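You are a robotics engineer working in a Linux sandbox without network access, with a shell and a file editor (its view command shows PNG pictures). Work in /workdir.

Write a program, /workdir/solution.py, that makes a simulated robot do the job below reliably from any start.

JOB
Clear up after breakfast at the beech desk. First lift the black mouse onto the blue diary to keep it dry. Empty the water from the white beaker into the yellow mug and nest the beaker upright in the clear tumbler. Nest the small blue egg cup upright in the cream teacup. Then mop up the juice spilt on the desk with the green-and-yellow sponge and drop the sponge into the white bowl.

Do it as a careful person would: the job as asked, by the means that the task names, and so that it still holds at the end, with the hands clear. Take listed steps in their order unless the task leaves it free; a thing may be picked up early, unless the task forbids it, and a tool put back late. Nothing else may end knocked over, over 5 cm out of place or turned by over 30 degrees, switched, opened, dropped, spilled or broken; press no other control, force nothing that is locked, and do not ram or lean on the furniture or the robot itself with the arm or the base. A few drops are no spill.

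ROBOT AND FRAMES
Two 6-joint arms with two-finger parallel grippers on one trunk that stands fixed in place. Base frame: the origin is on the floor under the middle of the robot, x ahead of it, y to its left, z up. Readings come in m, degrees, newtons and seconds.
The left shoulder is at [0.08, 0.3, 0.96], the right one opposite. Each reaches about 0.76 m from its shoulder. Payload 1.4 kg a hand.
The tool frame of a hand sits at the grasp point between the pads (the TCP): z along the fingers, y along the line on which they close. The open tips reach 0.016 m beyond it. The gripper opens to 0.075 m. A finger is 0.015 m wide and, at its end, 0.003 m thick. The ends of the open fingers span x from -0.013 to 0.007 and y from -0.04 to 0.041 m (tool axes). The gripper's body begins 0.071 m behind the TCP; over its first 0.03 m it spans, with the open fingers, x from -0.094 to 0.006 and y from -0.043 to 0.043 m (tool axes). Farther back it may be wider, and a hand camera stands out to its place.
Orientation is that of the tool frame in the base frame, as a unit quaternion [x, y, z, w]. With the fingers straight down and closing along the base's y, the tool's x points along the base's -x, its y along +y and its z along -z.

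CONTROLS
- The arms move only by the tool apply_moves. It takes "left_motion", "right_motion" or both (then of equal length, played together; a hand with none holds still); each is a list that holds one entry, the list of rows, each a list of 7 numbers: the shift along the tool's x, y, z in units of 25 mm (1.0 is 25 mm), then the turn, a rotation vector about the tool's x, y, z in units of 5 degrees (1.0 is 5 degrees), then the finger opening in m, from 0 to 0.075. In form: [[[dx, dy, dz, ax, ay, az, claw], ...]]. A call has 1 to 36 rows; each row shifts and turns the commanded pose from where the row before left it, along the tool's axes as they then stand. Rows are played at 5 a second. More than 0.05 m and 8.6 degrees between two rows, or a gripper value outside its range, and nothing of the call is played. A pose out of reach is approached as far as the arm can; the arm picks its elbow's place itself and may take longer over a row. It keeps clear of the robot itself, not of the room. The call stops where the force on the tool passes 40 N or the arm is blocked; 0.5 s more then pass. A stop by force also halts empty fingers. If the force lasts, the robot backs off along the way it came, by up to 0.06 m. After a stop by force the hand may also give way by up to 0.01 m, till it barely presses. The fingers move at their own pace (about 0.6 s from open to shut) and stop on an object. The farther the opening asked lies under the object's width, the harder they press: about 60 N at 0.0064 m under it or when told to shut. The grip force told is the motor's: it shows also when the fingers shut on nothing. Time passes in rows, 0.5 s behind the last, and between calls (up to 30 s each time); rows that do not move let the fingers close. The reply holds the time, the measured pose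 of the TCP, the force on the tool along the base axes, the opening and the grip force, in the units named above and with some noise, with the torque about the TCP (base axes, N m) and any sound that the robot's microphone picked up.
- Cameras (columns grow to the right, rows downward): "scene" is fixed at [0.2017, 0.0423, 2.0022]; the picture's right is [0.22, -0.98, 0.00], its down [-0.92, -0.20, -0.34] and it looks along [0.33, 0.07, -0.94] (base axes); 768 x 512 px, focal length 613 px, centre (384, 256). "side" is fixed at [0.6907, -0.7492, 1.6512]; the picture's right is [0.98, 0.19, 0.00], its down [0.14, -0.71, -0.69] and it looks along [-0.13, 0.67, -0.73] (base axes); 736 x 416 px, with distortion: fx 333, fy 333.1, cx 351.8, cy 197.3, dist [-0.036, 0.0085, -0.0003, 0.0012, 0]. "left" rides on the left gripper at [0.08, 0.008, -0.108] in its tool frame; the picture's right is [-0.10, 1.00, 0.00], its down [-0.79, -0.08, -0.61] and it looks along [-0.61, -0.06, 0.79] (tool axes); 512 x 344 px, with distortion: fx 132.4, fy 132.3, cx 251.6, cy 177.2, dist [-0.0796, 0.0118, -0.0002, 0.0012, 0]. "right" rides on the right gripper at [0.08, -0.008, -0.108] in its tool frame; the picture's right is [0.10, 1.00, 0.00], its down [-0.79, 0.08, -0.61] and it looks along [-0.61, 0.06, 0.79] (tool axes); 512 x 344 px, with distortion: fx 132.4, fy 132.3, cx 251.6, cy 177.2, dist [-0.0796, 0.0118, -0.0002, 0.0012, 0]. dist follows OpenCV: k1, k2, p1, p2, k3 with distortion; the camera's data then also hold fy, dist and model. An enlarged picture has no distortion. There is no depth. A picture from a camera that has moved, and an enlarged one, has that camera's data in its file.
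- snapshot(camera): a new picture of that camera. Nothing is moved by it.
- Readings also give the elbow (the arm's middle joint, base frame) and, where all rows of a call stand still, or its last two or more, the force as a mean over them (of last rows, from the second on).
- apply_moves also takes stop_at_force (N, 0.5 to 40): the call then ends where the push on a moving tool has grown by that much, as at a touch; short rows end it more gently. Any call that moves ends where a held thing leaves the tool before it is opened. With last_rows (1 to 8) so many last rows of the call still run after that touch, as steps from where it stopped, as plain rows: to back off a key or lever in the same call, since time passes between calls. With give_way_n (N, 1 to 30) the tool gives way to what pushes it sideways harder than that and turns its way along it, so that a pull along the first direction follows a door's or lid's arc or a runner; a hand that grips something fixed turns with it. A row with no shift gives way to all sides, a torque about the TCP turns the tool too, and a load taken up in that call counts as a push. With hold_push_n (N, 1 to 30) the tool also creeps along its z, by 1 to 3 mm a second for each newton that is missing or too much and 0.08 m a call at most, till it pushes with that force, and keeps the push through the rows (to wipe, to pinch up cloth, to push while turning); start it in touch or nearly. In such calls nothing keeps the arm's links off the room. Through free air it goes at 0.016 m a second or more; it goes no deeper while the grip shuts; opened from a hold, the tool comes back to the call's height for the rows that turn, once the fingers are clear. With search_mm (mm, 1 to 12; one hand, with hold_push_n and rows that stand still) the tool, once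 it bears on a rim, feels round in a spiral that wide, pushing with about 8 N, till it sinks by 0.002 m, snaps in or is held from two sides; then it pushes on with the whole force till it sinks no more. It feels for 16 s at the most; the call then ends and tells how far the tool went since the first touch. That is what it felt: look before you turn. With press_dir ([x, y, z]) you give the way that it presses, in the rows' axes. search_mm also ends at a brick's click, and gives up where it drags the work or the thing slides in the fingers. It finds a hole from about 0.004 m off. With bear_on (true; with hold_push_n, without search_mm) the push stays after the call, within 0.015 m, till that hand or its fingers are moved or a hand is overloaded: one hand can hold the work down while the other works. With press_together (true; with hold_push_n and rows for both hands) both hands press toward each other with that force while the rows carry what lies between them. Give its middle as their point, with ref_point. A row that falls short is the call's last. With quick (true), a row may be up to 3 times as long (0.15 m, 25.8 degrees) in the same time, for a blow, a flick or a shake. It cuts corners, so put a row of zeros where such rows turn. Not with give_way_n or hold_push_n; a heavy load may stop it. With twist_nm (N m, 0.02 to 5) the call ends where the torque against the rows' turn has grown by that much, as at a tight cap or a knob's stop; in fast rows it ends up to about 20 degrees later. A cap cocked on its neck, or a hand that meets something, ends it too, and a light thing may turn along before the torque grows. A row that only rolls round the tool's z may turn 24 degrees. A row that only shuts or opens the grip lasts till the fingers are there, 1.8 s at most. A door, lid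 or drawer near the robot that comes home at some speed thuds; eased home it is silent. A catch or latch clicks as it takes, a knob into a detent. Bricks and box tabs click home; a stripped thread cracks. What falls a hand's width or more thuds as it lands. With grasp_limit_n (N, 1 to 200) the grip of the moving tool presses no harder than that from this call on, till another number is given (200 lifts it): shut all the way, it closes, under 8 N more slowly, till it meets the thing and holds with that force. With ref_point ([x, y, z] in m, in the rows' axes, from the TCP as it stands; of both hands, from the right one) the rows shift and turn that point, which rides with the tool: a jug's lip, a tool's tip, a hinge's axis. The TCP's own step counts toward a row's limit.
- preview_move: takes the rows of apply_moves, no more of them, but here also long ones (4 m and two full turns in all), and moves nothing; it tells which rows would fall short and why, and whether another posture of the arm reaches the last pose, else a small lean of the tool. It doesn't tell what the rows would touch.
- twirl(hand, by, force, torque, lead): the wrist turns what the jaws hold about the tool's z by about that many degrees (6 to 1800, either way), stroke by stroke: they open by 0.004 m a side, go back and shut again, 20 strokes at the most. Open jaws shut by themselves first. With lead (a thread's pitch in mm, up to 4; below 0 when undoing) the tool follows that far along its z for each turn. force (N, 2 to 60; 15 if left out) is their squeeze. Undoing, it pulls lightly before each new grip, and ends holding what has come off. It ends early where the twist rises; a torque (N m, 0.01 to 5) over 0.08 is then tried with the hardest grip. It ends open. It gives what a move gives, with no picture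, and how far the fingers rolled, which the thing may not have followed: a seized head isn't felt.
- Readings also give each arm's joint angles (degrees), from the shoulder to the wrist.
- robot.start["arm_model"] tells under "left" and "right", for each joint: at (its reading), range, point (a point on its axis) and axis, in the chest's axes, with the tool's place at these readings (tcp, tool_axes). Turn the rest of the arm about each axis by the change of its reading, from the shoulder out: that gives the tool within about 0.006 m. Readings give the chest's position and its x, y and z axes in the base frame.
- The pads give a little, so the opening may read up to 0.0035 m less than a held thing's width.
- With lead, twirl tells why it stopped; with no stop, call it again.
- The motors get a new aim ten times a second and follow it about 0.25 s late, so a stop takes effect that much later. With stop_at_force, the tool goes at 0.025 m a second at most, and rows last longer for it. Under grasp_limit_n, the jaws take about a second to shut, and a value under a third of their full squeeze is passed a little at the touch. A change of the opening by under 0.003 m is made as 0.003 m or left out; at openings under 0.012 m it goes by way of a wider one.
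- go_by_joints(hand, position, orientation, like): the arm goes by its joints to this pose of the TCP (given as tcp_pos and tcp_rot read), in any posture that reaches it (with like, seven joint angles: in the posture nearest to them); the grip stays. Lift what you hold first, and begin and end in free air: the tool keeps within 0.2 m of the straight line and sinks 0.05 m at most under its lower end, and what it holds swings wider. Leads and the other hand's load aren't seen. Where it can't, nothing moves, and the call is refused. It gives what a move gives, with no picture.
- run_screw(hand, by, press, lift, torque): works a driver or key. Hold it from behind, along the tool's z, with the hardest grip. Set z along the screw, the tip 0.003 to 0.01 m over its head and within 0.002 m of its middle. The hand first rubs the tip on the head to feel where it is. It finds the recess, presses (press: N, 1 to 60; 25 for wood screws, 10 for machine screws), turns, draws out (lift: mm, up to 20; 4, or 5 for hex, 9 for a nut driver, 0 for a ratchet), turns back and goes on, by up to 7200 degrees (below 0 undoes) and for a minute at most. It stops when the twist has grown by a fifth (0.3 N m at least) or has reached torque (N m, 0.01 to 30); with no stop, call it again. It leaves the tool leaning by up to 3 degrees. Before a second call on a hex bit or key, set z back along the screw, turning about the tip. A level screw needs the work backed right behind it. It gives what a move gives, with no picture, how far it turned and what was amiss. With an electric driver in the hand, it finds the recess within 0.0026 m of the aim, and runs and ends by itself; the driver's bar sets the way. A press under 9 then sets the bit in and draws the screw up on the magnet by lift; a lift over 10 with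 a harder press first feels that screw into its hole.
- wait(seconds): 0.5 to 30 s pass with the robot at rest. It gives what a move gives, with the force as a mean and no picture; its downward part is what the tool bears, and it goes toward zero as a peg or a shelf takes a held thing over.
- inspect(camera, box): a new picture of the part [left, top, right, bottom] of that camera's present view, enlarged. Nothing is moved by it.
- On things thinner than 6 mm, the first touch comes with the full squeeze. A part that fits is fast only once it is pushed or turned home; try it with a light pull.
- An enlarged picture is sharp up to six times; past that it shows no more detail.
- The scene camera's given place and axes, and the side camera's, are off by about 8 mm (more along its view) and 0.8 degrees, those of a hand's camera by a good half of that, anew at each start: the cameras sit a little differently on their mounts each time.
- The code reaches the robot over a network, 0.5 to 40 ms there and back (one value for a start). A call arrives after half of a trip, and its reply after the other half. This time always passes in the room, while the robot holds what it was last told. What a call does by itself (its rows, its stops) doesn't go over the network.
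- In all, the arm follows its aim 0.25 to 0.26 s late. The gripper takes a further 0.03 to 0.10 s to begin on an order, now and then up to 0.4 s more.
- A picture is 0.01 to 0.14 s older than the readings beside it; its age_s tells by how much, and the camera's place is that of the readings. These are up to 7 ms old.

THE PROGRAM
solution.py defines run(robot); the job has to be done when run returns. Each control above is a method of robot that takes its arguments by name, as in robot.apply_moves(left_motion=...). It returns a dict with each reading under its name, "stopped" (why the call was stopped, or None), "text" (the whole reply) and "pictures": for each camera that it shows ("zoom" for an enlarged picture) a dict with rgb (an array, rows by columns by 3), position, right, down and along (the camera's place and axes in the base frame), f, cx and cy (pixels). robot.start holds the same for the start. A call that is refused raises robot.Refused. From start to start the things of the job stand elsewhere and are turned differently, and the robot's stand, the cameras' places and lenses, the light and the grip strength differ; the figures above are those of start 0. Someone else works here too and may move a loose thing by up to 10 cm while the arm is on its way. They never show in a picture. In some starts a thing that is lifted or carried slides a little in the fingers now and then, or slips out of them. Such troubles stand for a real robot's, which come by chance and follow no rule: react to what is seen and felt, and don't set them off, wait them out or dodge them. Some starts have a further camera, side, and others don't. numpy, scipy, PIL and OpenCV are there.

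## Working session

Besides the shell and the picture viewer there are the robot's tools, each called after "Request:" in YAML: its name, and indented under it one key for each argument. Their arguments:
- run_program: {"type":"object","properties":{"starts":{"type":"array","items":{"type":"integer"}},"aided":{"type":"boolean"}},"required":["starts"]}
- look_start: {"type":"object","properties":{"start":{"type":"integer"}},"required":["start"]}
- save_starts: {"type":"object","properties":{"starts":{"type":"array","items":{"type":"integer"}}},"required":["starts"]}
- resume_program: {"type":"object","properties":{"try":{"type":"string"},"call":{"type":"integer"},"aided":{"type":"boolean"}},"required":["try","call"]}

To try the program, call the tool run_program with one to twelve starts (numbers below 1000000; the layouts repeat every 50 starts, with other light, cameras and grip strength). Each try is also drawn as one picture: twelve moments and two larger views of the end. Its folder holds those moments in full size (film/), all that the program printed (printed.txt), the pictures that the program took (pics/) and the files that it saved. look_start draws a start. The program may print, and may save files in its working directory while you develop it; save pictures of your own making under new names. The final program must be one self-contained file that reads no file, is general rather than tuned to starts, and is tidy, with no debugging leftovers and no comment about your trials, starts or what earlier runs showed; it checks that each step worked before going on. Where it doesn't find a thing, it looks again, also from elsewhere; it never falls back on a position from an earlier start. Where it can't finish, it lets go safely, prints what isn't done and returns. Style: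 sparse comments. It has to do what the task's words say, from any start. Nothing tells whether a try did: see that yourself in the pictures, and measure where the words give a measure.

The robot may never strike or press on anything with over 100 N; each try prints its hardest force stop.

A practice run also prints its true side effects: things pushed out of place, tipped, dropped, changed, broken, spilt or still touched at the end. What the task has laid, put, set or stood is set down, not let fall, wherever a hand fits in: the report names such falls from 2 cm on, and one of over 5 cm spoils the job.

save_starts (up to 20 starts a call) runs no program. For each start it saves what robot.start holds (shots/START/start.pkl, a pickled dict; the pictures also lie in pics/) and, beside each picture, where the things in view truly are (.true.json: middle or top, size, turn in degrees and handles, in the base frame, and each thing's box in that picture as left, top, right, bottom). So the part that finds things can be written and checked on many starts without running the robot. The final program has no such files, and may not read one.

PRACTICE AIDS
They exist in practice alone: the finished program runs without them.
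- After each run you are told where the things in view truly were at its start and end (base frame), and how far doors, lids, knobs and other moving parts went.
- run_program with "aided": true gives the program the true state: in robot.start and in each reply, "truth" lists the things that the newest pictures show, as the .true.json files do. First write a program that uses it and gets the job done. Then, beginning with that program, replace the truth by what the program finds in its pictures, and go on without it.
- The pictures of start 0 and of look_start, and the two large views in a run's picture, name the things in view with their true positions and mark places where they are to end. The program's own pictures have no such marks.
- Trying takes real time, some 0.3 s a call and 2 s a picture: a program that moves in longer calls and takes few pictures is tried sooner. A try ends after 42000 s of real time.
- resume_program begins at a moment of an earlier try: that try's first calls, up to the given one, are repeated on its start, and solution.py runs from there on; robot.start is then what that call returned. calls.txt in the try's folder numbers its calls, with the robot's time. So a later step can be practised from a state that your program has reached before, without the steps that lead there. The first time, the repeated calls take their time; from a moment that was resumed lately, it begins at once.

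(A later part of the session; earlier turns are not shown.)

```bash
cd /workdir && sed -n 1101,1630p solution.py
```

```text
    def outward(self, p):
        return bearing(p - self.chain.base)

    def joints(self, p, R, bias=0.0):
        """Joints that bring the hand to true poses, and the degrees they have to spare."""
        shape, p, R = listed(p, R)
        q, spare = self.chain.inverse(p, R)
        near = spare > -12
        for _ in range(2 if near.any() else 0):
            offset = self.offsets.at(self, q[near]) + bias
            q[near], spare[near] = self.chain.inverse(p[near] - offset[:, :3], turn(-offset[:, 3:]) @ R[near])
        return q.reshape(shape + (6,)), spare.reshape(shape)

    def room(self, scene, p, R, width, held=None, touch=(), hollow=()):
        """For each pose, how far the fingers, the rest of the hand and its load keep from everything.

        The fingers may touch what is named in touch.
        """
        balls, fingers = hand_points(width, self.side)
        points = p[:, None] + balls[:, :3] @ R.swapaxes(1, 2)
        ends = np.minimum(scene.gaps(points[:, :fingers], touch, hollow), 2 * scene.desk_gaps(points[:, :fingers]))
        body = np.minimum(scene.gaps(points[:, fingers:], (), hollow), scene.desk_gaps(points[:, fingers:]))
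        rooms = [(ends - balls[:fingers, 3]).min(1), (body - balls[fingers:, 3]).min(1), np.ones(len(p))]
        if held:
            load = p[:, None] + (surface_points(held.name) @ held.R.T + held.p) @ R.swapaxes(1, 2)
            rooms[2] = np.minimum(scene.gaps(load, touch, hollow), scene.desk_gaps(load)).min(1)
        return np.array(rooms)

    def strain(self, scene, p, R, width, held=None, touch=(), hollow=(), wanted=(0.012, 0.025, 0.012)):
        """The cost of poses: it grows as room or reach gets scarce, and is huge where there is none."""
        shape, p, R = listed(p, R)
        spare = self.joints(p, R)[1]
        cost = np.where(spare < 0, NO * (1 - spare), 4 * ramp(spare, 7, 0) ** 2)
        ok = spare >= 0
        if ok.any():
            rooms = self.room(scene, p[ok], R[ok], width, held, touch, hollow)
            lack = np.maximum(1 - rooms / np.array(wanted)[:, None], 0)
            cost[ok] += np.sum(np.where(lack > 1, NO * lack, 8 * lack ** 3), 0)
        return cost.reshape(shape)

    def play(self, aims, **options):
        """Commands these joints, one row for each."""
        places, axes = self.chain.forward(np.array([self.aim, *aims]))[:2]
        rows = []
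        for a, b in zip(zip(places, axes), zip(places[1:], axes[1:])):
            rotation = turn_of(a[1].T @ b[1])
            count = int(max(norm(b[0] - a[0]) / 0.049, np.degrees(norm(rotation)) / 8.5)) + 1
            for R in between(a, b, np.arange(count) / count)[1]:
                rows.append([*((b[0] - a[0]) @ R / 0.025 / count), *(np.degrees(rotation) / 5 / count), self.opening])
        for first in range(0, len(rows), 36):
            motion = {self.name + "_motion": [np.array(rows[first:first + 36]).tolist()]}
            self.reading = self.robot.apply_moves(**motion, **options)
            if self.reading["stopped"] or "out of reach" in self.reading["text"]:
                self.restart()
                if "left the tool" in (self.reading["stopped"] or ""):
                    self.held = None
                raise Trouble("the %s hand was stopped: %s" % (self.name, self.reading["stopped"] or "out of reach"))
        for self.aim in aims:
            self.rest = np.clip(self.rest, self.aim - PLAY, self.aim + PLAY)
        if self.held and self.width < 0.55 * self.held_width:
            raise Trouble("the %s has slipped out" % self.held.name)

    def way(self, poses, speed):
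        """Joints, one set for each row, along the poses. It starts and ends gently, and is slow near full stretch."""
        (p, R), offset = self.chain.forward(self.rest)[:2], self.offsets.at(self, self.rest) + self.bias
        poses = [(p + offset[:3], turn(offset[3:]) @ R), *poses]
        legs = [between(a, b, np.arange(1, 21) / 20) for a, b in zip(poses, poses[1:])]
        q = self.joints(*(np.concatenate(part) for part in zip(*legs)), self.bias)[0]
        q = np.r_[[self.rest], np.clip(q, self.chain.low + PLAY, self.chain.high - PLAY)]
        seconds = np.repeat([way_length(a, b) / 20 / speed for a, b in zip(poses, poses[1:])], 20)
        stretch = 1 / np.sin(np.radians(q[:, 2] / 2))
        clock = np.r_[0, np.cumsum(np.maximum(seconds, np.abs(np.diff(stretch)) / STRETCH_RATE) + 1e-6)] / 0.2
        ease = min(clock[-1], 3)
        count = max(int(np.ceil(clock[-1] + ease)), 3)
        pace = np.minimum(np.minimum(np.arange(1, count + 1), np.arange(count, 0, -1)), ease + 1)
        return np.stack([np.interp(np.cumsum(pace) / pace.sum() * clock[-1], clock, joint) for joint in q.T], 1)

    def move(self, *poses, speed=0.15, pressing=False):
        """Goes through the poses, with the joints' play taken up ahead."""
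        lead, before, aims = self.aim - self.rest, self.rest, []
        for q in self.way(poses, speed):
            lead = np.clip(lead + np.clip(8 * (q - before), -PLAY, PLAY), -PLAY, PLAY)
            aims.append(q + lead)
            before = q
        self.play(aims)
        if not pressing:
            (p, R), (read_p, read_R) = self.chain.forward(self.rest)[:2], self.read
            news = np.r_[read_p - p, turn_of(read_R @ R.T)] - self.bias
            self.bias = self.bias + news * (0.8 if norm(news[:3]) > 0.009 else self.gain)
            self.gain = max(self.gain / (1 + self.gain), 0.35)

    def rise(self, height, speed=0.1):
        p, R = self.pose
        self.move((p + UP * height, R), speed=speed)

    def grip(self, opening, **options):
        """Moves the fingers, with the joints eased so that the hand does not creep meanwhile."""
        self.play([(self.aim + self.rest) / 2, self.rest])
        self.opening, self.gain = float(np.clip(opening, 0, OPEN)), 0.6
        self.play([self.rest] * 2, **options)

    def lowest(self, R, held):
        """How far the hand and its load reach below the TCP."""
        balls = hand_points(OPEN, self.side)[0]
        points = np.r_[balls[:, :3], surface_points(held.name) @ held.R.T + held.p] if held else balls[:, :3]
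        return float(np.max(-points @ R[2]))

    def swing(self, a, b):
        """Poses on the way from a to b that turns each joint evenly."""
        first, last = (self.chain.inverse(*pose)[0] for pose in (a, b))
        return list(zip(*self.chain.forward(np.linspace(first, last, 7)[1:-1])[:2]))

    def route(self, scene, start, goal, width, held=None, margin=0.02):
        """The cheapest of several ways over the things between two poses, and its cost."""
        best = None, np.inf
        over_all = DESK + 0.115 + max(self.lowest(start[1], held), self.lowest(goal[1], held))
        heights = 0, *(z for z in DESK + np.arange(0.08, 0.27, 0.02) if z >= min(start[0][2], goal[0][2]))
        for by_joints, height, back in itertools.product((False, True), heights, (0, 0.04, 0.09)):
            if by_joints and best[1] < NO and len(best[0]) == 3:
                break
            first, last = ((p + UP * max(height - p[2], 0) - back * level(self.outward(p)), R)
                           for p, R in (start, goal))
            poses = [start, first, *(self.swing(first, last) if by_joints else ()), last, goal]
            lengths = [way_length(a, b) for a, b in zip(poses, poses[1:])]
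            low = ramp(over_all - min(p[2] for p, _ in poses[1:-1]), 0, 0.06)
            cost = 8 * sum(lengths) + 25 * sum(lengths[1:-1]) * low
            if cost > best[1]:
                continue
            counts = [int(length / 0.02) + 1 for length in lengths]
            legs = [between(a, b, (np.arange(n) + 0.5) / n)
                    for a, b, n in zip(poses, poses[1:], counts) if way_length(a, b) > 1e-4]
            if legs:
                p, R = (np.concatenate(part) for part in zip(*legs))
                cost += 0.4 * self.strain(scene, p, R, width, held, wanted=(margin, margin + 0.01, margin)).sum()
                if held:
                    # A load is kept over the desk.
                    cost += ramp((p + R @ held.p - scene.edge[0]) @ scene.edge[1], 0.035, -0.005).sum()
            if cost < best[1]:
                best = poses[1:], cost
        return best

    def free_route(self, scene, goal, must=False):
        poses, cost = self.route(scene, self.pose, goal, self.width, self.held)
        if cost > NO and not must:
            raise Trouble("no free way for the %s hand" % self.name)
        return poses

    def travel(self, scene, goal, speed, must=False):
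        self.move(*self.free_route(scene, goal, must), speed=speed)


# ---------------------------------------------------------------- planning

TIP_HEIGHT = {"mouse": 0.008, "beaker": 0.07, "egg cup": 0.037, "sponge": 0.01,
              "toppled beaker": 0.012, "toppled egg cup": 0.007}
GRIP_FORCE = with_toppled({"mouse": 30, "beaker": 45, "egg cup": 20, "sponge": 12})
GRIP_WIDTH = with_toppled({"mouse": 0.064, "beaker": 0.063, "egg cup": 0.048, "sponge": 0.05})
FLOOR = {"diary": 0.02, "tumbler": 0.012, "teacup": 0.007, "bowl": 0.021, "spot": 0.0}
DROPS = np.r_[0:0.0161:0.002, 0.019, 0.024, 0.03, 0.037]
HOVER = 0.055
PRESS, SLIP, AGAIN = 0.012, 0.88, 25
SHUT, PIVOT = 0.005, np.array([-0.022, 0.007, 0])
TILTS = np.array([0, 15, 30, 45, 60, 75, 90, 106.0])
LIP_SHORT = np.array([0.052, 0.032, 0.02, 0.016, 0.015, 0.014, 0.013, 0.012])
LIP_HIGH = np.array([0.035, 0.05, 0.045, 0.031, 0.022, 0.016, 0.013, 0.012])
RELIEF = 0.009 * ramp(TILTS, 55, 95)
LIPS = np.r_[-90:-29:7.5, 30:91:7.5]
SOLE = np.array([0.038, 0.013])


def tip_drop(R, width=OPEN):
    """How far the fingers reach below the TCP."""
    balls, fingers = hand_points(width, 1)
    return np.max(balls[:fingers, 3] - R[..., 2, :] @ balls[:fingers, :3].T, -1)


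def in_hand(thing, p, R):
    axes = about(2, bearing(np.cross(R[:, 1], UP))) if thing.name in CUPS else thing.R
    return thing.moved(R.T @ (thing.p - p), R.T @ axes)


def hand_pose(held, p, R):
    """The tool's poses that put the held thing at these poses."""
    axes = R @ held.R.T
    return p - axes @ held.p, axes


def opening_for(name):
    return min(GRIP_WIDTH[name] + 0.015, OPEN) if name in TOPPLED else OPEN


def centred(hand, thing, p, R):
    """Shifts poses along the closing line till both open fingers keep as far from the thing, and tells how far."""
    balls, fingers = hand_points(opening_for(thing.name), hand.side)
    gaps = gap(thing, p[:, None] + balls[:fingers, :3] @ R.swapaxes(1, 2)) - balls[:fingers, 3]
    first, second = gaps.reshape(len(p), 2, -1).min(2).T
    return p + unit(R[:, :, 1] * [1, 1, 0]) * (first - second)[:, None] / 2, (first + second) / 2


def grips(hand, scene, thing):
    """Ways to take a thing from above, the easiest of each lean: cost, place of the TCP, tool axes."""
    if thing.name in CUPS:
        pitch, bank, heading = grid(np.arange(5, 76, 5.0), [0.0], hand.outward(thing.p) + np.arange(-84, 85, 7))
        cost = 0.5 * ((heading - hand.outward(thing.p)) / 60) ** 2
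    else:
        banks = np.arange(-18, 19, 6.0) if thing.name in TOPPLED else np.arange(-10, 11, 5.0)
        pitch, bank, flip, skew = grid(np.arange(-20, 66, 5.0), banks, [0, 180], np.arange(-8, 9, 4))
        heading = thing.yaw + flip + skew
        cost = 2 * (bank / 10) ** 2 + (skew / 8) ** 2
    R, opening = tool(heading, pitch, bank), opening_for(thing.name)
    p = thing.p + UP * (tip_drop(R, opening) + TIP_HEIGHT[thing.name] - 0.003 * ramp(np.abs(bank), 0, 10))[:, None]
    if thing.name == "beaker":
        # Held by the fingers' ends, it pours past them.
        p -= level(heading) * 0.007 * ramp(pitch, 20, 50)[:, None]
    if thing.name in TOPPLED:
        p += thing.R[:, 0] * 0.02 - level(heading) * 0.01
    if thing.name not in CUPS:
        p, room = centred(hand, thing, p, R)
        cost += 5 * ramp(room, 0.005, 0.003) ** 2 + NO * (room < 0.003)
    cost += ((pitch - (55 if thing.name == "beaker" else 30)) / 20) ** 2
    for lift, weight in ((HOVER, 0.5), (0, 1), (HOVER / 2, 0.5)):
        ok = cost < NO
        cost[ok] += weight * hand.strain(scene, p[ok] + UP * lift, R[ok], opening, touch=[thing.name])
    best = {}
    for k in np.argsort(cost):
        if cost[k] < NO / 2:
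            from_mouth = thing.name in TOPPLED and R[k, :, 0] @ thing.R[:, 0] > 0
            best.setdefault((pitch[k], bank[k], from_mouth), (float(cost[k]), p[k], R[k]))
    return list(best.values())


def placing(hand, scene, held, host, near=None):
    """The easiest way to stand the held thing on or in its host: cost, and the tool's poses over it and there."""
    spot = host.p + UP * FLOOR[host.name]
    drops, shifts, leans = DROPS if host.name in CUPS else [0.0], [0.0], [0.0]
    if host.name == "diary":
        shifts = np.arange(-0.02, 0.051, 0.01)
    if host.name == "bowl":
        drops, leans = DROPS[::3], [0.0, 9.0, 18.0, 27.0]
    yaw, short, shift, lean = grid(np.arange(0, 360, 6.0), drops, shifts, leans)
    along = host.R[:, 0] * np.sign(host.R[:, 0] @ scene.edge[1])
    spots = spot + along * shift[:, None] + UP * (short + 0.045 * np.sin(np.radians(lean)))[:, None]
    p, R = hand_pose(held, spots, turn(level(hand.outward(spot) - 90) * np.radians(lean)[:, None]) @ about(2, yaw))
    lift = host.top[2] + 0.02 - spot[2] - short
    cost = 6 * (short / 0.015) ** 2 + ((shift - 0.015 * (host.name == "diary")) / 0.04) ** 2 + (lean / 4.5) ** 2
    cost += 0.5 * (wrap(np.degrees(np.arctan2(-R[:, 0, 1], R[:, 1, 1])) - hand.outward(spot)) / 60) ** 2
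    if host.name == "diary":
        cost += 6 * np.sin(np.radians(yaw - host.yaw)) ** 2
    if held.name in TOPPLED:
        # It can be stood up by an arm that is near and that its mouth points to.
        ways = [(spot - hand.chain.base * [1, side, 1])[:2] for side in (1, -1)]
        cost += np.min([np.abs(wrap(yaw - bearing(-way))) / 3 + max(norm(way) - 0.52, 0) / 0.008 for way in ways], 0)
    if near is not None:
        cost += 20 * norm(R[:, :, 1] - near[:, 1])
    width = GRIP_WIDTH[held.name]
    cost += 0.5 * hand.strain(scene, p + UP * lift[:, None], R, width, held)
    ok = cost < NO / 2
    if ok.any():
        opened = min(width + 0.006, OPEN)
        cost[ok] += hand.strain(scene, p[ok], R[ok], opened, hollow=[host.name], wanted=(0.004, 0.02, 1))
    k = np.argmin(cost)
    return float(cost[k]), (p[k] + UP * lift[k], R[k]), (p[k], R[k]), float(short[k])


def pour_poses(held, mug, toward, lip, extra):
    """The tool's poses as the beaker tips toward a heading over a point of its rim, which stays by the mug."""
    toward, lip = np.asarray(toward)[..., None], np.asarray(lip)[..., None]
    R = about(2, toward) @ about(1, TILTS) @ about(2, -lip)
    spot = mug.top - level(toward) * LIP_SHORT[:, None] + UP * (LIP_HIGH + extra)[..., None]
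    rim = level(lip) * held.radius + UP * held.height
    return hand_pose(held, spot - (R @ rim[..., None])[..., 0], R)


def pouring(hand, scene, held, mug):
    """The easiest way to empty the held beaker into the mug: cost, and the arguments for pour_poses."""
    toward, lip = grid(np.arange(0, 360, 10.0), LIPS)
    ok = hand.joints(*pour_poses(held, mug, toward, lip, 0))[1].min(1) > 0
    if not ok.any():
        return NO, None
    toward, lip, extras = toward[ok], lip[ok], np.array([0, 0.008, 0.016, 0.026, 0.04, 0.06])
    costs = np.array([hand.strain(scene, *pour_poses(held, mug, toward, lip, extra), GRIP_WIDTH["beaker"], held,
                                  wanted=(0.012, 0.018, 0.008)) + (extra / np.where(TILTS > 20, 0.025, 0.06)) ** 2
                      for extra in extras])
    by_fingers = np.interp(np.abs(lip), [30, 45, 60, 70, 80, 90], [1, 0, 1, 3.5, 14, 35])
    total = costs.min(0).mean(1) + costs.min(0).max(1) + by_fingers
    k = np.argmin(total)
    return float(total[k]), (toward[k], lip[k], extras[costs[:, k].argmin(0)])


def best_grip(hand, scene, thing, later, to_beat=NO / 2):
    """The grip that is easiest together with what comes later: cost, place of the TCP, tool axes."""
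    best = to_beat, None, None
    others = scene.without(thing.name)
    for cost, p, R in grips(hand, scene, thing):
        if cost < best[0]:
            cost += later(hand, others, in_hand(thing, p, R))
            best = min(best, (cost, p, R), key=lambda grip: grip[0])
    return best


def free_spots(scene, thing, spots, yaws):
    """How far the thing would keep from the others and from the desk's edge at these places."""
    points = spots[:, None] + surface_points(thing.name) @ about(2, yaws).swapaxes(1, 2)
    return np.minimum(scene.gaps(points, [thing.name]).min(1), (spots - scene.edge[0]) @ scene.edge[1] - 0.035)


def presses(hand, scene, thing, opening):
    """Ways to set the fingertips on top of a thing: their costs, places of the TCP and tool axes."""
    pitch, skew = grid(np.arange(10, 71, 5.0), np.arange(-180, 180, 7.5))
    R = tool(thing.yaw + skew, pitch)
    toe = 0.015 * R[:, :, 2] + 0.003 * R[:, :, 0]
    p = thing.p - toe * [1, 1, 0] + UP * (thing.height + tip_drop(R))[:, None]
    sideways = opening / 2 * np.abs(np.cos(np.radians(skew)))
    cost = 2 * hand.strain(scene, p + UP * 0.03, R, opening, touch=[thing.name]) + ((pitch - 30) / 30) ** 2
    cost += 3 * ramp(sideways, 0.012, 0.02) ** 2 + NO * (sideways > 0.02)
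    return cost[cost < NO], p[cost < NO], R[cost < NO]


def crowding(scene, thing, spots, yaws):
    """The cost of pushing a thing past the others, along ways given step by step."""
    room = np.array([free_spots(scene, thing, *step) for step in zip(spots, yaws)])
    least = np.minimum.accumulate(room[1:])
    return 8 * np.maximum(1 - least / 0.025, 0) ** 2 + NO * (least < np.minimum(room[0], 0.012) - 0.002)


def prospect(hand, scene, thing, later):
    """The cost of taking a thing from a new place, or of nudging it again: the less, the nearer and straighter."""
    crosswise = wrap(hand.outward(thing.p) - thing.yaw, 180)
    again = AGAIN + (crosswise / 30) ** 2 + max(norm((thing.p - hand.chain.base)[:2]) - 0.55, 0) / 0.01
    return best_grip(hand, scene.adding(thing), thing, later, again)[0]


def dragging(hand, scene, thing, later, to_beat):
    """A way to turn and draw a soft thing, pressed with the fingertips, to where it is easier to take.

    Returns the cost, the opening and the tool's poses, the first of them clear of the thing.
    """
    others, outward = scene.without(thing.name), hand.outward(thing.p)
    crosswise = wrap(outward - thing.yaw, 180)
    twist, near, aside = grid(np.arange(-75, 76, 15.0), [0, 0.02, 0.04, 0.07, 0.1], np.arange(-0.06, 0.061, 0.03))
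    shift = level(outward + 90) * aside[:, None] - level(outward) * near[:, None]
    steps = np.linspace(0, 1, 9)
    cost = (twist / 60) ** 2 + norm(shift) / 0.05
    cost += crowding(scene, thing, thing.p + shift * steps[:, None, None], thing.yaw + twist * steps[:, None])[-1]
    guess = cost + (wrap(crosswise - twist, 180) / 30) ** 2 + norm((thing.p + shift - hand.chain.base)[:, :2]) / 0.02
    options = [(opening, *presses(hand, scene, thing, opening)) for opening in (0.056, 0.03)]

    best = to_beat, None, None
    for k in np.argsort(guess)[:90]:
        turns, then = about(2, twist[k] * steps), None
        for opening, start, p, R in options:
            total = cost[k] + start + (opening < 0.04) * (1 + (twist[k] / 20) ** 2)
            worth = total < best[0]
            if not worth.any():
                continue
            places = thing.p + shift[k] * steps[:, None] + np.einsum("sij,nj->nsi", turns, p[worth] - thing.p)
            axes = turns @ R[worth][:, None]
            strain = hand.strain(others, places - UP * 0.006, axes, opening, wanted=(0.016, 0.035, 1))
            total = total[worth] + strain.max(1)
            i = np.argmin(total)
            if total[i] < best[0] and then is None:
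                there = thing.moved(thing.p + SLIP * shift[k], about(2, SLIP * twist[k]) @ thing.R)
                then = prospect(hand, scene, there, later)
            if then is not None and total[i] + then < best[0]:
                poses = [(places[i, 0] + UP * PRESS, axes[i, 0]), *zip(places[i] - UP * PRESS, axes[i])]
                best = total[i] + then, opening, poses
    return best


def fingers_beside(hand, mouse, angle, R):
    """Places of the TCP where shut fingers just touch the mouse at an angle of its outline, how far short of
    that point their tips stay, and the direction away from it."""
    half = PIECES[mouse.name][0].max(0) * [1, 1, 0]
    balls, fingers = hand_points(SHUT, hand.side)
    out, standoffs = mouse.R @ unit(half[[1, 0, 2]] * level(angle)), np.arange(0, 0.021, 0.002)
    touch = mouse.p + mouse.R @ (half * level(angle))
    p = touch + UP * (0.009 + tip_drop(R, SHUT))[:, None] - 0.014 * R[:, :, 2] * [1, 1, 0]
    tips = p[:, None] + balls[:fingers, :3] @ R.swapaxes(1, 2)
    clear = np.array([(gap(mouse, tips + out * standoff) - balls[:fingers, 3]).min(1) > 0 for standoff in standoffs])
    short = np.where(clear.any(0), standoffs[clear.argmax(0)], 1.0)
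    return p + out * short[:, None], short, out


def turning(hand, scene, thing, later, to_beat):
    """A way to turn the mouse, with shut fingers that push one end round. Returns what dragging returns."""
    outward, twists, best = hand.outward(thing.p), np.arange(0, 91, 10.0), (to_beat, None, None)
    for angle, sense in ((45.0, -1), (135.0, 1), (-45.0, 1), (-135.0, -1)):
        heading, pitch, roll = grid(np.arange(-45, 46, 7.5), np.arange(20, 71, 5.0), np.arange(-90, 91, 30))
        R = tool(outward + heading, pitch) @ about(2, roll)
        ease = ((pitch - 30) / 30) ** 2 + (roll / 90) ** 2 + 0.5 * (heading / 60) ** 2
        p, _, out = fingers_beside(hand, thing, angle, R)
        paths = (p + out * 0.009)[:, None]
        cost = ease + hand.strain(scene, paths + UP * [[0], [0.035]], R[:, None], SHUT, touch=[thing.name]).max(1)
        pivot = thing.p + thing.R @ (PIVOT * np.sign(level(angle)))
        stages = [thing.moved(pivot + T @ (thing.p - pivot), T @ thing.R) for T in about(2, sense * twists)]
        crowded = crowding(scene, thing, [stage.p[None] for stage in stages], [[stage.yaw] for stage in stages])[:, 0]
        then, pushes_away = [], out @ level(outward) < 0
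        for k, stage in enumerate(stages):
            paths, R, ease, cost = (part[cost < best[0]] for part in (paths, R, ease, cost))
            if not len(R):
                break
            p, short, out = fingers_beside(hand, stage, angle, R)
            paths = np.concatenate([paths, p[:, None]], 1)
            strain = hand.strain(scene.adding(stage), p, R, SHUT, touch=[thing.name])
            cost = np.maximum(cost, ease + (short / 0.01) ** 2 + strain)
            then.append(prospect(hand, scene, stage, later))
            then[k] += 15 * (then[k] > AGAIN and pushes_away)
            if k > 1:
                # The fingers slide along it a little, so it turns less than they do.
                outcome = np.interp(k * np.array([0.75, 0.88, 1]), range(k + 1), then).mean()
                total = cost.min() + crowded[k - 1] + k / 6 + outcome
                i = np.argmin(cost)
                if total < best[0]:
                    best = total, SHUT, [(place, R[i]) for place in (*paths[i], p[i] + out * 0.004)]
    return best


def taking(hand, scene, thing, later, may_nudge=True):
    """The easier of a grip and a nudge: the cost, then the grip's pose or else the nudge's opening and poses."""
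    cost, p, R = best_grip(hand, scene, thing, later)
    if may_nudge and cost > 7 and thing.name in ("mouse", "sponge") and norm((thing.p - hand.chain.base)[:2]) < 0.8:
        easier, opening, poses = (turning if thing.name == "mouse" else dragging)(hand, scene, thing, later, cost - 1)
        if poses:
            return easier, None, (opening, poses)
    return cost, (p, R), None


def parking_spot(hand, scene, held, toward, avoid=()):
    """The cost of standing the held thing on a free spot, near one point and clear of others, and that spot."""
    x, y = grid(np.arange(0.06, 0.2, 0.015), np.arange(0.08, 1.5, 0.015))
    spots = scene.edge[0] + scene.edge[1] * x[:, None] + np.cross(UP, scene.edge[1]) * y[:, None]
    spots = spots[np.abs(spots[:, 1]) < 0.6]
    room = scene.gaps(spots + UP * 0.015) - held.radius
    if len(avoid):
        room = np.minimum(room, norm(spots[:, None] - avoid).min(1) - held.radius)
    costs = 30 * norm((spots - toward)[:, :2]) + 10 * ramp(room, 0.06, 0.015) ** 2 + NO * (room < 0.015)
    costs += NO * (norm((spots - hand.chain.base)[:, :2]) > 0.64)
    best = NO / 2, None
    for _ in range(20):
        k = np.argmin(costs)
        if costs[k] < best[0]:
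            spot = Thing("spot", spots[k])
            best = min(best, (costs[k] + placing(hand, scene, held, spot)[0], spot), key=lambda pair: pair[0])
            costs[norm(spots - spot.p) < 0.04] = NO
    return best


def righting(hand, scene, held, toward):
    """The cost of going on with a held, toppled cup, and the thing to set down: the cup upright, or as it lay."""
    cup = held.as_cup()
    axis, across = unit(cup.R[:, 2] * [1, 0, 1]), np.array([0.0, 1.0, 0.0])
    cup = cup.moved(cup.p * [1, 0, 1], np.c_[np.cross(across, axis), across, axis])
    # Held with its foot toward the camera, it would have to be stood from below the desk's top.
    cost = parking_spot(hand, scene, cup, toward)[0] if axis[0] > 0 else NO
    return (cost, cup) if cost < AGAIN else (AGAIN, held)


def way_out(hand, scene, cup, puddle):
    """The shift that takes a cup, with the hand at it, farthest out of the puddle but not out of place; or None."""
    ways = level(np.arange(0, 360, 10.0)) * np.linspace(0, 0.042, 5)[:, None, None]
    p, R = hand.pose
    gain = norm(cup.p + ways[-1] - puddle.mean(0)) - norm(cup.p - puddle.mean(0))
    cost = crowding(scene, cup, cup.p + ways, np.zeros(ways.shape[:2]))[-1] - 500 * gain
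    cost += hand.strain(scene.without(cup.name), p + ways, R, hand.width).max(0)
    return ways[-1, np.argmin(cost)] if cost.min() < 0 else None


def lane_strokes(flat, lanes, stops, cost):
    """Covers points lane by lane from one side: the cost, and each stroke's lane and its first and last stop."""
    runs = [(i, run[cost[i, run] <= 3]) for i in range(len(lanes))
            for run in np.split(np.arange(len(stops)), np.flatnonzero(cost[i] > 3))]
    left, total, found = np.ones(len(flat), bool), 0.0, []
    while left.any() and len(found) < 3:
        options, urge = [], np.exp((flat[left, 0].min() - flat[:, 0]) / 0.02)
        for i, run in runs:
            under = left & (np.abs(flat[:, 0] - lanes[i]) < SOLE[0]) & (len(run) > 0)
            if under.any():
                under &= (flat[:, 1] > stops[run[0]] - SOLE[1]) & (flat[:, 1] < stops[run[-1]] + SOLE[1])
            if under.any():
                ends = np.sort([flat[under, 1].min() + SOLE[1] / 2, flat[under, 1].max() - SOLE[1] / 2])
                ends = np.clip(np.round((ends - stops[0]) / (stops[1] - stops[0])).astype(int), run[0], run[-1])
                effort = cost[i, ends[0]:ends[1] + 1].max() / 3 + ((lanes[i] - flat[:, 0].mean()) / 0.03) ** 2
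                options.append((effort - 60 * urge[under].sum() / urge[left].sum(), effort, under, (i, ends)))
        if not options:
            break
        _, effort, under, stroke = min(options, key=lambda option: option[0])
        left, total = left & ~under, total + effort + 1.5
        found.append(stroke)
    return total + 60 * left.mean(), found


def strokes(hand, scene, wet):
    """Strokes across the held sponge's width that cover the wet points: its axes, and its places at their ends."""
    best = NO, None, []
    for yaw in np.arange(0, 360, 15.0):
        R = about(2, yaw)
        flat = (wet @ R)[:, :2]
        lanes, stops = (np.arange(low - 0.8 * half, high + half, 0.005)
                        for low, high, half in zip(flat.min(0), flat.max(0), SOLE))
        places = np.stack(np.broadcast_arrays(lanes[:, None], stops, DESK), -1) @ R.T
        p, axes = hand_pose(hand.held, places, R)
        if hand.joints(p.mean((0, 1)), axes)[1] < 0:
            continue
        cost = hand.strain(scene, p + UP * 0.02, axes, hand.width, hand.held, wanted=(0.018, 0.025, 0.018))
        cost = np.maximum(cost, hand.strain(scene, p, axes, hand.width, wanted=(0.012, 0.025, 1)))
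        cost += 3 * ramp((places - scene.edge[0]) @ scene.edge[1], 0.03, 0) ** 2
        total, found = lane_strokes(flat, lanes, stops, cost)
        total += (wrap(bearing(np.cross(axes[:, 1], UP)) - hand.outward(wet.mean(0))) / 50) ** 2
        ends = [sorted(places[stroke], key=lambda end: end @ scene.edge[1]) for stroke in found]
        best = min(best, (total, R, ends), key=lambda plan: plan[0])
    return best[1:]


# ---------------------------------------------------------------- the job

HOSTS = {"mouse": "diary", "beaker": "tumbler", "egg cup": "teacup", "sponge": "bowl"}
RELAY = 40.0
FEW_DROPS = 60


class Job:
    def __init__(self, robot):
        self.robot = robot
        self.offsets = Offsets()
        self.hands = [Hand(robot, name, self.offsets) for name in ("left", "right")]
        self.scene = Scene()
        self.lift = self.at_first = None
        self.puddle = self.wet = None
        self.plainest = 0.25
```

```bash
cd /workdir && sed -n 1631,2170p solution.py
```

```text
        self.rounds = self.water_rounds = 0
        self.poured = self.spilt = self.made_way = False
        self.worst_pour = 12.0
        self.doubts, self.covering, self.splash = [], [], []

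    # -- seeing

    def zoom(self, camera, box):
        return self.robot.inspect(camera=camera, box=[int(v) for v in box])["pictures"]["zoom"]

    def overhead(self):
        """The overhead camera's whole view, and enlarged ones of the desk."""
        view, tiles = View(self.robot.snapshot(camera="scene")["pictures"]["scene"]), []
        x, y = grid(np.arange(0.46, 0.79, 0.02), np.arange(-0.6, 0.7, 0.02))
        seen = view.project(np.c_[x, y, 0 * x + DESK + 0.04])
        for corner in np.array(grid(range(3), range(3))).T * view.size * 0.325:
            if np.all((seen > corner + 8) & (seen < corner + view.size * 0.35 - 8), 1).any():
                tiles.append(View(self.zoom("scene", np.r_[corner, corner + view.size * 0.35])))
        return [view, *tiles]

    def survey(self):
        """Draws the hands back and finds everything from above."""
        for hand in self.hands:
            self.park(hand)
        views = self.overhead()
        if self.lift is None:
            self.lift = self.height_error(Finder(plan_view(views)))
        self.take_stock(Finder(plan_view(views, self.lift)))
        if self.rounds and self.wet is None:
            self.wet = self.left_over(views[0])

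    def height_error(self, finder):
        return finder.height_error(list(self.locate(finder, {}).values()))

    def take_stock(self, finder):
        scene, before = self.scene, self.scene.things
        scene.hosts = {}
        scene.things = self.locate(finder, {})
        self.doubts = [name for name in self.doubts if name in before and name in scene.things
                       and norm(before[name].p - scene.things[name].p) < 0.01]
        things, mug = list(scene.things.values()), scene.things.get("mug")
        scene.edge = scene.edge or finder.desk_edge()
        scene.clutter = finder.clutter(things, scene.edge)
        self.at_first = self.at_first or copy.copy(scene)
        self.find_puddle(finder)
        self.splash = finder.splash(things, scene.edge, mug.p) if self.rounds and mug else []

    def locate(self, finder, known):
        """Adds what the finder sees to the things already known."""
        found = dict(known)
        held = [hand.held.name for hand in self.hands if hand.held]
        for name in NAMES:
            if name not in [TOPPLED.get(other, other) for other in (*held, *found)]:
                value, guest = finder.guest(name, found.get(HOSTS.get(name)))
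                before = self.scene.things.get(name)
                thing = finder.find(name, list(found.values()), value, before, self.at_first) or guest
                self.scene.hosts.pop(name, None)
                if thing:
                    found[thing.name] = thing
                    if thing is guest:
                        self.scene.hosts[name] = HOSTS[name]
        for name in HANDLE:
            if name in found and name not in known:
                found[name].handle = finder.handle(found[name], list(found.values()))
        return found

    def find_puddle(self, finder):
        plain, points = finder.puddle(list(self.scene.things.values()), self.scene.edge)
        if plain > self.plainest and not self.rounds:
            self.plainest, self.puddle, self.wet = plain, points, points

    def puddle_found(self):
        return self.plainest > 0.55 or self.rounds > 0

    def left_over(self, whole):
        """What a much enlarged overhead picture shows to be left of the puddle."""
        middle = self.puddle.mean(0)
        corner = np.clip(whole.project(middle) - whole.size / 12, 0, whole.size * 5 / 6)
        view = View(self.zoom("scene", np.r_[corner, corner + whole.size / 6]))
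        view.raw = cv2.GaussianBlur(view.raw, (0, 0), 1.2)
        wet = Finder(plan_view([view], self.lift)).wet(list(self.scene.things.values()), self.scene.edge)
        return wet[norm(wet - middle) < norm(self.puddle - middle).max() + 0.025]

    def seek(self, found):
        """Looks over the desk with the hands' cameras till found() holds."""
        for y, hand in itertools.product((0.3, 0.1, 0.5), self.hands):
            if found():
                break
            if hand.held is None:
                self.get_ready(hand)
                place = np.array([0.56, hand.side * y, 1.03])
                hand.travel(self.scene, (place, tool(hand.outward(place), 38)), self.pace(hand), must=True)
                finder = Finder(plan_view([self.look(hand, check=False)]))
                self.scene.things = self.locate(finder, self.scene.things)
                if not self.puddle_found():
                    self.find_puddle(finder)
                self.park(hand)
        return found()

    def need(self, name):
        thing = self.seek(lambda: self.scene.things.get(name) or self.scene.things.get("toppled " + name))
        if thing is None:
            raise Hopeless("the %s is not to be seen" % name)
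        return thing

    def hand_view(self, hand):
        """The hand camera's picture, placed in tool axes, with the hand itself masked."""
        view = tool_view(self.zoom(hand.name, WIDE_BOX), *hand.read)
        view.p = view.p + hand.mount
        for block in hand_blocks(hand.width):
            paint(view, view.hidden, block)
        return view

    def look_at_load(self, hand, view):
        """Finds how the held thing lies in the fingers: about as before, unless a slide fits much better."""
        best = 0.45, hand.held
        for scale, doubt in ((0.25, 0.0), (1.3, 0.1)):
            seen = copy.copy(view)
            spread = np.diag(np.square([0.006 * scale, 0.001, 0.006 * scale, 0.04 * scale, 0.12 * scale, 0.05 * scale]))
            fit(seen, [hand.held], {}, spread, np.zeros(3), start=search(seen, [hand.held], spread, np.zeros(3)))
            share, size = agreement(seen, [hand.held]).get(hand.held.name, (0, 0))
            if share - doubt > best[0] and size > 20:
                back = view.R @ seen.R.T
                best = share, hand.held.moved(view.p + back @ (hand.held.p - seen.p), back @ hand.held.R)
            if best[0] > 0.85:
                break
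        hand.held = best[1]

    def look(self, hand, focus=None, load=True, check=True):
        """Finds the hand's true pose from the things in its picture, and checks that they have stayed."""
        view = self.hand_view(hand)
        if hand.held:
            if load:
                self.look_at_load(hand, view)
            for piece in hand.held.pieces():
                paint(view, view.hidden, piece)
            view.hidden = cv2.dilate(view.hidden, disc(3))
        spread = self.offsets.fade(hand, hand.q)
        p, R = hand.pose
        place, axes = p + R @ view.p, R @ view.R
        view.p, view.R = place, axes
        things = [thing.moved() for thing in self.scene.things.values()]
        loose = {thing.name: np.array([0.001, 0.001, 0, 0, 0, 0 if thing.name in CUPS else 0.015]) for thing in things}
        for name in loose:
            if name == focus:
                loose[name] *= 2.5
            elif name in self.scene.hosts:
                loose[name] = np.array([0.005] * 3 + [0.08] * 3)
        _, left = fit(view, things, loose, spread, p, start=search(view, things, spread, p))
        shares = agreement(view, things)
        for thing in things if check else ():
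            share, size = shares.get(thing.name, (1, 0))
            if thing.name == focus:
                amiss = share < (0.55, 0.3, 0)[self.doubts.count(focus)]
            else:
                settled = thing.name in (*self.doubts, *self.scene.hosts, *self.scene.hosts.values())
                amiss = share < 0.2 and norm((thing.p - p)[:2]) < 0.13 and not settled
            if amiss and size > 22:
                self.doubts.append(thing.name)
                raise Trouble("the %s is not where it was" % thing.name)
        if sum(share * min(size, 60) for share, size in shares.values()) > 25:
            rotation = view.R @ axes.T
            self.offsets.learn(hand, hand.q, np.r_[view.p - rotation @ (place - p) - p, turn_of(rotation)], left)
            for thing in things:
                if thing.name == focus and shares.get(focus, (0, 0))[0] > 0.4:
                    self.scene.things[focus] = thing
        return view

    def get_ready(self, hand):
        """Finds where the hand's camera sits, and roughly where the hand is."""
        if hand.mount is not None:
            return
        places = np.array([[0.45, hand.side * y, 0.925] for y in np.arange(0.14, 0.5, 0.03)])
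        behind = places[:, None] * [1, 1, 0] + [[x, y, DESK] for x in (0.07, 0.11) for y in (-0.08, 0.08)]
        dark = self.scene.things.get("mouse")
        order = np.abs(np.abs(places[:, 1]) - 0.32) - (10 * np.minimum(gap(dark, behind).min(1), 0.04) if dark else 0)
        best = 0, np.zeros(3)
        for k in np.argsort(order)[:6:2]:
            hand.move((places[k], tool(0, 5)), speed=0.22)
            error, share = mount_error(tool_view(self.zoom(hand.name, FINGER_BOX), *hand.read), hand.width)
            best = max(best, (share, error), key=lambda pair: pair[0])
            if share > 0.6:
                break
        hand.mount = best[1]
        hand.move((np.array([0.53, hand.side * 0.24, 1.0]), tool(-8 * hand.side, 30)), speed=0.22)
        self.look(hand, check=False)

    # -- moving

    def park(self, hand):
        p, R = hand.pose
        goal = np.array([0.3, hand.side * 0.3, 0.96]), tool(0, 15)
        if hand.held:
            R = about(2, -bearing(np.cross(R[:, 1], UP))) @ R
            places = np.array([[x, hand.side * 0.32, 0.97] for x in np.arange(0.31, 0.45, 0.02)])
            goal = places[np.argmax(np.minimum(hand.joints(places, R)[1], 8))], R
        if norm(p - goal[0]) < 0.04:
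            return
        if self.scene.clutter is None:
            hand.move(goal, speed=0.22)
        else:
            hand.travel(self.scene, goal, self.pace(hand), must=True)

    def pace(self, hand):
        if hand.held is None:
            return 0.22
        return 0.09 if hand.held.name == "beaker" and not self.poured else 0.15

    def approach(self, hand, aim, focus):
        """Brings the hand to aim(), with a look on the way if that leads down between things."""
        poses = hand.free_route(self.scene, aim())
        if way_length(*poses[-2:]) > 0.025:
            hand.move(*poses[:-1], speed=self.pace(hand))
            self.look(hand, focus)
            poses = poses[-1:]
        hand.move(*poses[:-1], aim(), speed=min(self.pace(hand), 0.12 if len(poses) == 1 else 1))
        self.look(hand, focus)

    def line_up(self, hand, aim, focus, within=(0.004, 0.002, 0.005), inside=False, there=False):
        """Goes to aim() till a look finds the hand there: within so much ahead, aside and in height."""
        for count in range(4):
            if count or not there:
                hand.move(aim(), speed=0.07)
            self.look(hand, focus, load=not inside, check=not inside)
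            (p, R), goal = hand.pose, aim()[0]
            miss = np.abs((goal - p) @ about(2, bearing(np.cross(R[:, 1], UP)))) / within
            if miss.max() < 1:
                break
        if miss.max() > 3:
            raise Trouble("the %s hand does not get to its place" % hand.name)

    def following(self, name, p, R):
        """A pose that goes along with a thing as looks find it more exactly."""
        first = self.scene.things.get(name)

        def aim(lift=0.0):
            if first is None:
                return p + UP * lift, R
            now = self.scene.things[name]
            rotation = now.R @ first.R.T
            return now.p + rotation @ (p - first.p) + UP * lift, rotation @ R
        return aim

    def nudge(self, hand, name, opening, poses):
        aim = self.following(name, *poses[0])
        hand.opening = opening
        self.approach(hand, lambda: aim(0.035), name)
        self.line_up(hand, aim, name, (0.005, 0.004, 0.005))
        shift = aim()[0] - poses[0][0]
        hand.move((poses[1][0] + shift, poses[1][1]), speed=0.04, pressing=True)
        hand.move(*[(p + shift, R) for p, R in poses[2:]], speed=0.07, pressing=True)
        hand.rise(0.06)

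    def easiest(self, scene, name, later, may_nudge=True):
        plans = [(*taking(hand, scene, scene.things[name], later, may_nudge), hand) for hand in self.hands]
        return min(plans, key=lambda plan: plan[0])

    def take(self, name, later):
        """Picks a thing up, so that what comes later is easy. Returns the hand."""
        for hand in self.hands:
            if hand.mount is None:
                self.get_ready(hand)
                self.park(hand)
        for tries_left in range(5, -1, -1):
            self.need(name)
            cost, grip, nudge, hand = self.easiest(self.scene, name, later, tries_left > 0)
            if cost > 10 and self.make_way(name, later, cost):
                continue
            if cost >= NO / 2:
                raise Hopeless("no hand gets at the %s" % name)
            if grip:
                self.grasp(hand, name, *grip)
                return hand
            self.nudge(hand, name, *nudge)
            self.survey()
        raise Hopeless("the %s stays awkward to take" % name)

    def make_way(self, name, later, cost):
        """Moves the egg cup aside if it stands where the hand has to go."""
        thing, cup = self.scene.things[name], self.scene.things.get("egg cup")
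        if self.made_way or cup in (None, thing) or cup.name in self.scene.hosts or norm(cup.p - thing.p) > 0.22:
            return False
        easier, _, _, hand = self.easiest(self.scene.without(cup.name), name, later)
        if easier > cost - 8 or self.easiest(self.scene, cup.name, lambda *_: 0)[0] > 7:
            return False
        radius, angle = grid(np.arange(0, 0.17, 0.02), hand.outward(thing.p) + np.arange(120, 241, 10))
        self.set_aside(self.take(cup.name, lambda *_: 0), cup.p, thing.p + level(angle) * radius[:, None])
        self.made_way = True
        self.survey()
        return True

    def grasp(self, hand, name, p, R):
        aim = self.following(name, p, R)
        hand.opening = opening_for(name)
        self.approach(hand, lambda: aim(HOVER), name)
        for _ in range(3):
            self.line_up(hand, lambda: aim(0.032), name)
            hand.move(aim(), speed=0.07, pressing=True)
            if hand.pose[0][2] < aim()[0][2] + 0.008:
                break
            hand.rise(0.025, 0.07)
        else:
            raise Trouble("the fingers do not get down round the %s" % name)
        self.line_up(hand, aim, name, (0.005, 0.003, 0.004), there=True)
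        hand.grip(0, grasp_limit_n=GRIP_FORCE[name])
        if hand.width < GRIP_WIDTH[name] * (0.4 if name == "sponge" else 0.8):
            raise Trouble("the fingers missed the %s" % name)
        hand.held, hand.held_width = in_hand(self.scene.things.pop(name), *hand.pose), hand.width
        hand.held.p[1] -= (hand.held.p - hand.held.R[:, 2] * (hand.held.p @ hand.held.R[:, 2]))[1]
        hand.first_held = hand.held.moved()
        self.scene.hosts.pop(name, None)
        hand.rise(HOVER - 0.005, 0.06)
        self.look(hand, check=False)
        if hand.has_slid():
            p, R = hand.pose
            hand.move((p - UP * max(hand.carried().p[2] - DESK + 0.002, 0), R), speed=0.04, pressing=True)
            self.release(hand, opening_for(name))
            raise Trouble("the %s slid in the fingers" % name)

    def release(self, hand, opening):
        thing, hand.held = hand.carried(), None
        self.scene.things[thing.name] = thing
        hand.grip(opening)
        hand.rise(0.06, 0.08)
        hand.opening = OPEN

    def put(self, hand, host):
        """Stands the held thing on or in a host and lets go."""
        cost, over, _, _ = placing(hand, self.scene, hand.held, host)
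        if cost > NO / 2:
            raise Trouble("the %s is out of reach" % host.name)
        self.approach(hand, self.following(host.name, *over), host.name)
        host = self.scene.things.get(host.name, host)
        cost, over, there, short = placing(hand, self.scene, hand.held, host, hand.pose[1])
        if cost > NO / 2:
            raise Trouble("the hand does not fit by the %s" % host.name)
        seat = self.following(host.name, *hand.carried_at(there))

        def aim(lift):
            return hand_pose(hand.held, *seat(lift))

        clear, snug = over[0][2] - there[0][2], host.name in ("teacup", "tumbler")
        within = (0.003, 0.003, 0.005) if snug else (0.006, 0.006, 0.006)
        self.line_up(hand, lambda: aim(clear - 0.008), host.name, within)
        if snug and clear > 0.045:
            self.line_up(hand, lambda: aim(0.02), host.name, within, inside=True)
        hand.move(aim(0 if short else -0.003), speed=0.05, pressing=True)
        if host.name == "tumbler" and self.in_puddle(host):
            self.slide_clear(hand, self.scene.things[host.name])
        self.release(hand, hand.width + 0.011 if snug else OPEN)

    def in_puddle(self, thing):
        return self.puddle is not None and norm(self.puddle - thing.p).min() < 0.036

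    def slide_clear(self, hand, cup):
        """Slides a cup out of the puddle, by the thing that is held inside it."""
        shift = way_out(hand, self.scene, cup, self.puddle)
        if shift is not None:
            p, R = hand.pose
            for beyond in (0.006, 0.002):
                hand.move((p + shift + beyond * unit(shift), R), speed=0.03, pressing=True)
            self.scene.things[cup.name] = cup.moved(cup.p + shift)

    def set_aside(self, hand, toward, avoid=()):
        avoid = np.array([*avoid, *(() if self.puddle is None else self.puddle[::7])])
        spot = parking_spot(hand, self.scene, hand.held, toward, avoid)[1]
        if spot is None:
            raise Trouble("there is no room to put the %s down" % hand.held.name)
        self.put(hand, spot)

    def stand_up(self, cup):
        """Stands a toppled cup upright or, where the hand cannot turn so far, lays it down the other way round."""
        if TOPPLED[cup.name] == "beaker" and not self.poured:
            self.poured = self.spilt = True
        hand = self.take(cup.name, lambda *holding: righting(*holding, cup.p)[0])
        hand.held = hand.first_held = righting(hand, self.scene, hand.held, cup.p)[1]
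        self.set_aside(hand, cup.p)

    def pour(self, hand, plan):
        def poses():
            p, R = pour_poses(hand.held, self.scene.things["mug"], *plan)
            # The soft arm rises as the beaker gets lighter.
            return list(zip(p - UP * RELIEF[:, None], R))

        self.approach(hand, lambda: poses()[0], "mug")
        self.line_up(hand, lambda: poses()[0], "mug", (0.005, 0.005, 0.007))
        if hand.has_slid():
            self.set_aside(hand, hand.pose[0])
            raise Trouble("the beaker slid in the fingers")
        try:
            hand.move(poses()[1], speed=0.1)
            self.look(hand, "mug")
            hand.move(*poses()[2:], speed=0.025)
            for _ in range(3):
                self.robot.wait(seconds=1.5)
                self.look(hand, check=False)
                self.poured = hand.carried().R[2, 2] < np.cos(np.radians(TILTS[-1] - 7))
                if self.poured:
                    break
                hand.move(poses()[-1], speed=0.06)
        finally:
            if hand.held:
                tilt = np.degrees(np.arccos(hand.carried().R[2, 2]))
                hand.move(*poses()[:max(np.sum(TILTS < tilt - 5), 1)][::-1], speed=0.2)
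        if not self.poured:
            raise Trouble("the beaker did not tip far enough")

    def wipe(self, hand, points):
        R, ends = strokes(hand, self.scene, points)

        def at(place, height):
            return hand_pose(hand.held, place + UP * height, R)

        for first, last in ends:
            self.approach(hand, functools.partial(at, first, 0.025), None)
            beyond = 0.005 * unit(last - first)
            for place in (first, last + beyond, first - beyond):
                hand.move(at(place, -0.008), speed=0.04, pressing=True)
            hand.rise(0.03, 0.06)

    def still_wet(self):
        return self.puddle is None or self.wet is None or len(self.wet) > 0

    def mop(self, hand):
        """Mops up the juice, and then any water that has splashed and is more than a few drops."""
        self.covering = [name for name, thing in self.scene.things.items() if self.in_puddle(thing)]
        while self.still_wet() and self.rounds < 5:
            self.rounds += 1
            self.wipe(hand, self.wet)
            self.wet = None
            self.survey()
        while len(self.splash) >= FEW_DROPS and self.water_rounds < 2:
            self.water_rounds += 1
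            self.wipe(hand, self.splash)
            self.survey()

    # -- the steps

    def effort(self, hand, scene, held):
        """The cost of what is still to be done with a held thing; it is high if the other hand has to take over."""
        cost = min(placing(hand, scene, held, scene.things[HOSTS[held.name]])[0], RELAY)
        if held.name == "beaker" and not self.poured:
            cost += min(pouring(hand, scene, held, scene.things["mug"])[0], self.worst_pour + 8)
        return cost

    def advance(self, name):
        """Takes a thing, uses it and puts it in its place, as far as one hand can."""
        self.need(HOSTS[name])
        to_pour = name == "beaker" and not self.poured
        if to_pour:
            self.need("mug")
        if name == "sponge":
            self.seek(self.puddle_found)
        hand = next((hand for hand in self.hands if hand.held), None)
        if hand is None and self.need(name).name in TOPPLED:
            return self.stand_up(self.need(name))
        hand = hand or self.take(name, self.effort)
        if hand.held.name != name:
            return self.set_aside(hand, hand.pose[0])
        if to_pour:
            cost, plan = pouring(hand, self.scene, hand.held, self.need("mug"))
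            if cost > self.worst_pour:
                self.worst_pour *= 3
                return self.set_aside(hand, self.need("mug").p * [1, 0, 1])
            self.pour(hand, plan)
        if name == "sponge" and self.puddle is not None:
            self.mop(hand)
        host = self.need(HOSTS[name])
        if placing(hand, self.scene, hand.held, host)[0] > NO / 2:
            return self.set_aside(hand, host.p * [1, 0, 1])
        return self.put(hand, host)

    def recover(self):
        """After a trouble: empty fingers open, and a low hand rises."""
        for hand in self.hands:
            if hand.held and hand.width < 0.55 * hand.held_width:
                hand.held = None
            with contextlib.suppress(Trouble, self.robot.Refused):
                if hand.held is None and hand.width < 0.07:
                    hand.grip(hand.opening or OPEN)
                if hand.pose[0][2] < DESK + 0.1:
                    hand.rise(0.045, 0.06)
                hand.opening = hand.opening if hand.held else OPEN

    def step(self, name):
        """Goes on till the overhead picture shows the thing in its place. Returns what is amiss, if anything."""
        amiss, self.doubts, fresh = "it did not stay there", [], self.scene.clutter is not None
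        for _ in range(8):
            try:
                if not fresh:
                    self.survey()
                fresh = False
                if not any(hand.held for hand in self.hands):
                    self.need(name)
                    if self.scene.hosts.get(name) == HOSTS[name]:
                        return None
                self.advance(name)
            except Exception as trouble:
                amiss = str(trouble)
                self.recover()
                if isinstance(trouble, Hopeless):
                    break
        self.let_go()
        return amiss

    def let_go(self):
        """Sets down whatever is still held, and draws the hands back."""
        for hand in self.hands:
            for _ in range(3):
                try:
                    if hand.held:
                        self.set_aside(hand, hand.pose[0])
                    self.survey()
                    break
                except Exception:
                    self.recover()

    def run(self):
        reasons = {name: self.step(name) for name in HOSTS}
        undone = ["the %s is not on or in the %s (%s)" % (name, host, reasons[name] or "it is no longer seen there")
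                  for name, host in HOSTS.items() if self.scene.hosts.get(name) != host]
        if not self.poured:
            undone.append("the beaker is not emptied")
        if self.spilt:
            undone.append("the beaker fell over before its water was in the mug")
        if self.still_wet():
            undone.append("the juice is not all mopped up")
        undone += ["juice may be left under the %s" % name for name in self.covering]
        undone += ["the %s is still in the hand" % hand.held.name for hand in self.hands if hand.held]
        print("Not done: " + "; ".join(undone) if undone else "All done.")


def run(robot):
    Job(robot).run()
```

```bash
cd /workdir; ls runs | grep -E "start40(35|42|12|07|33|19|21|26)$"; ls shots | grep -E "^40[0-9][0-9]$"
```

```text
(no output)
```

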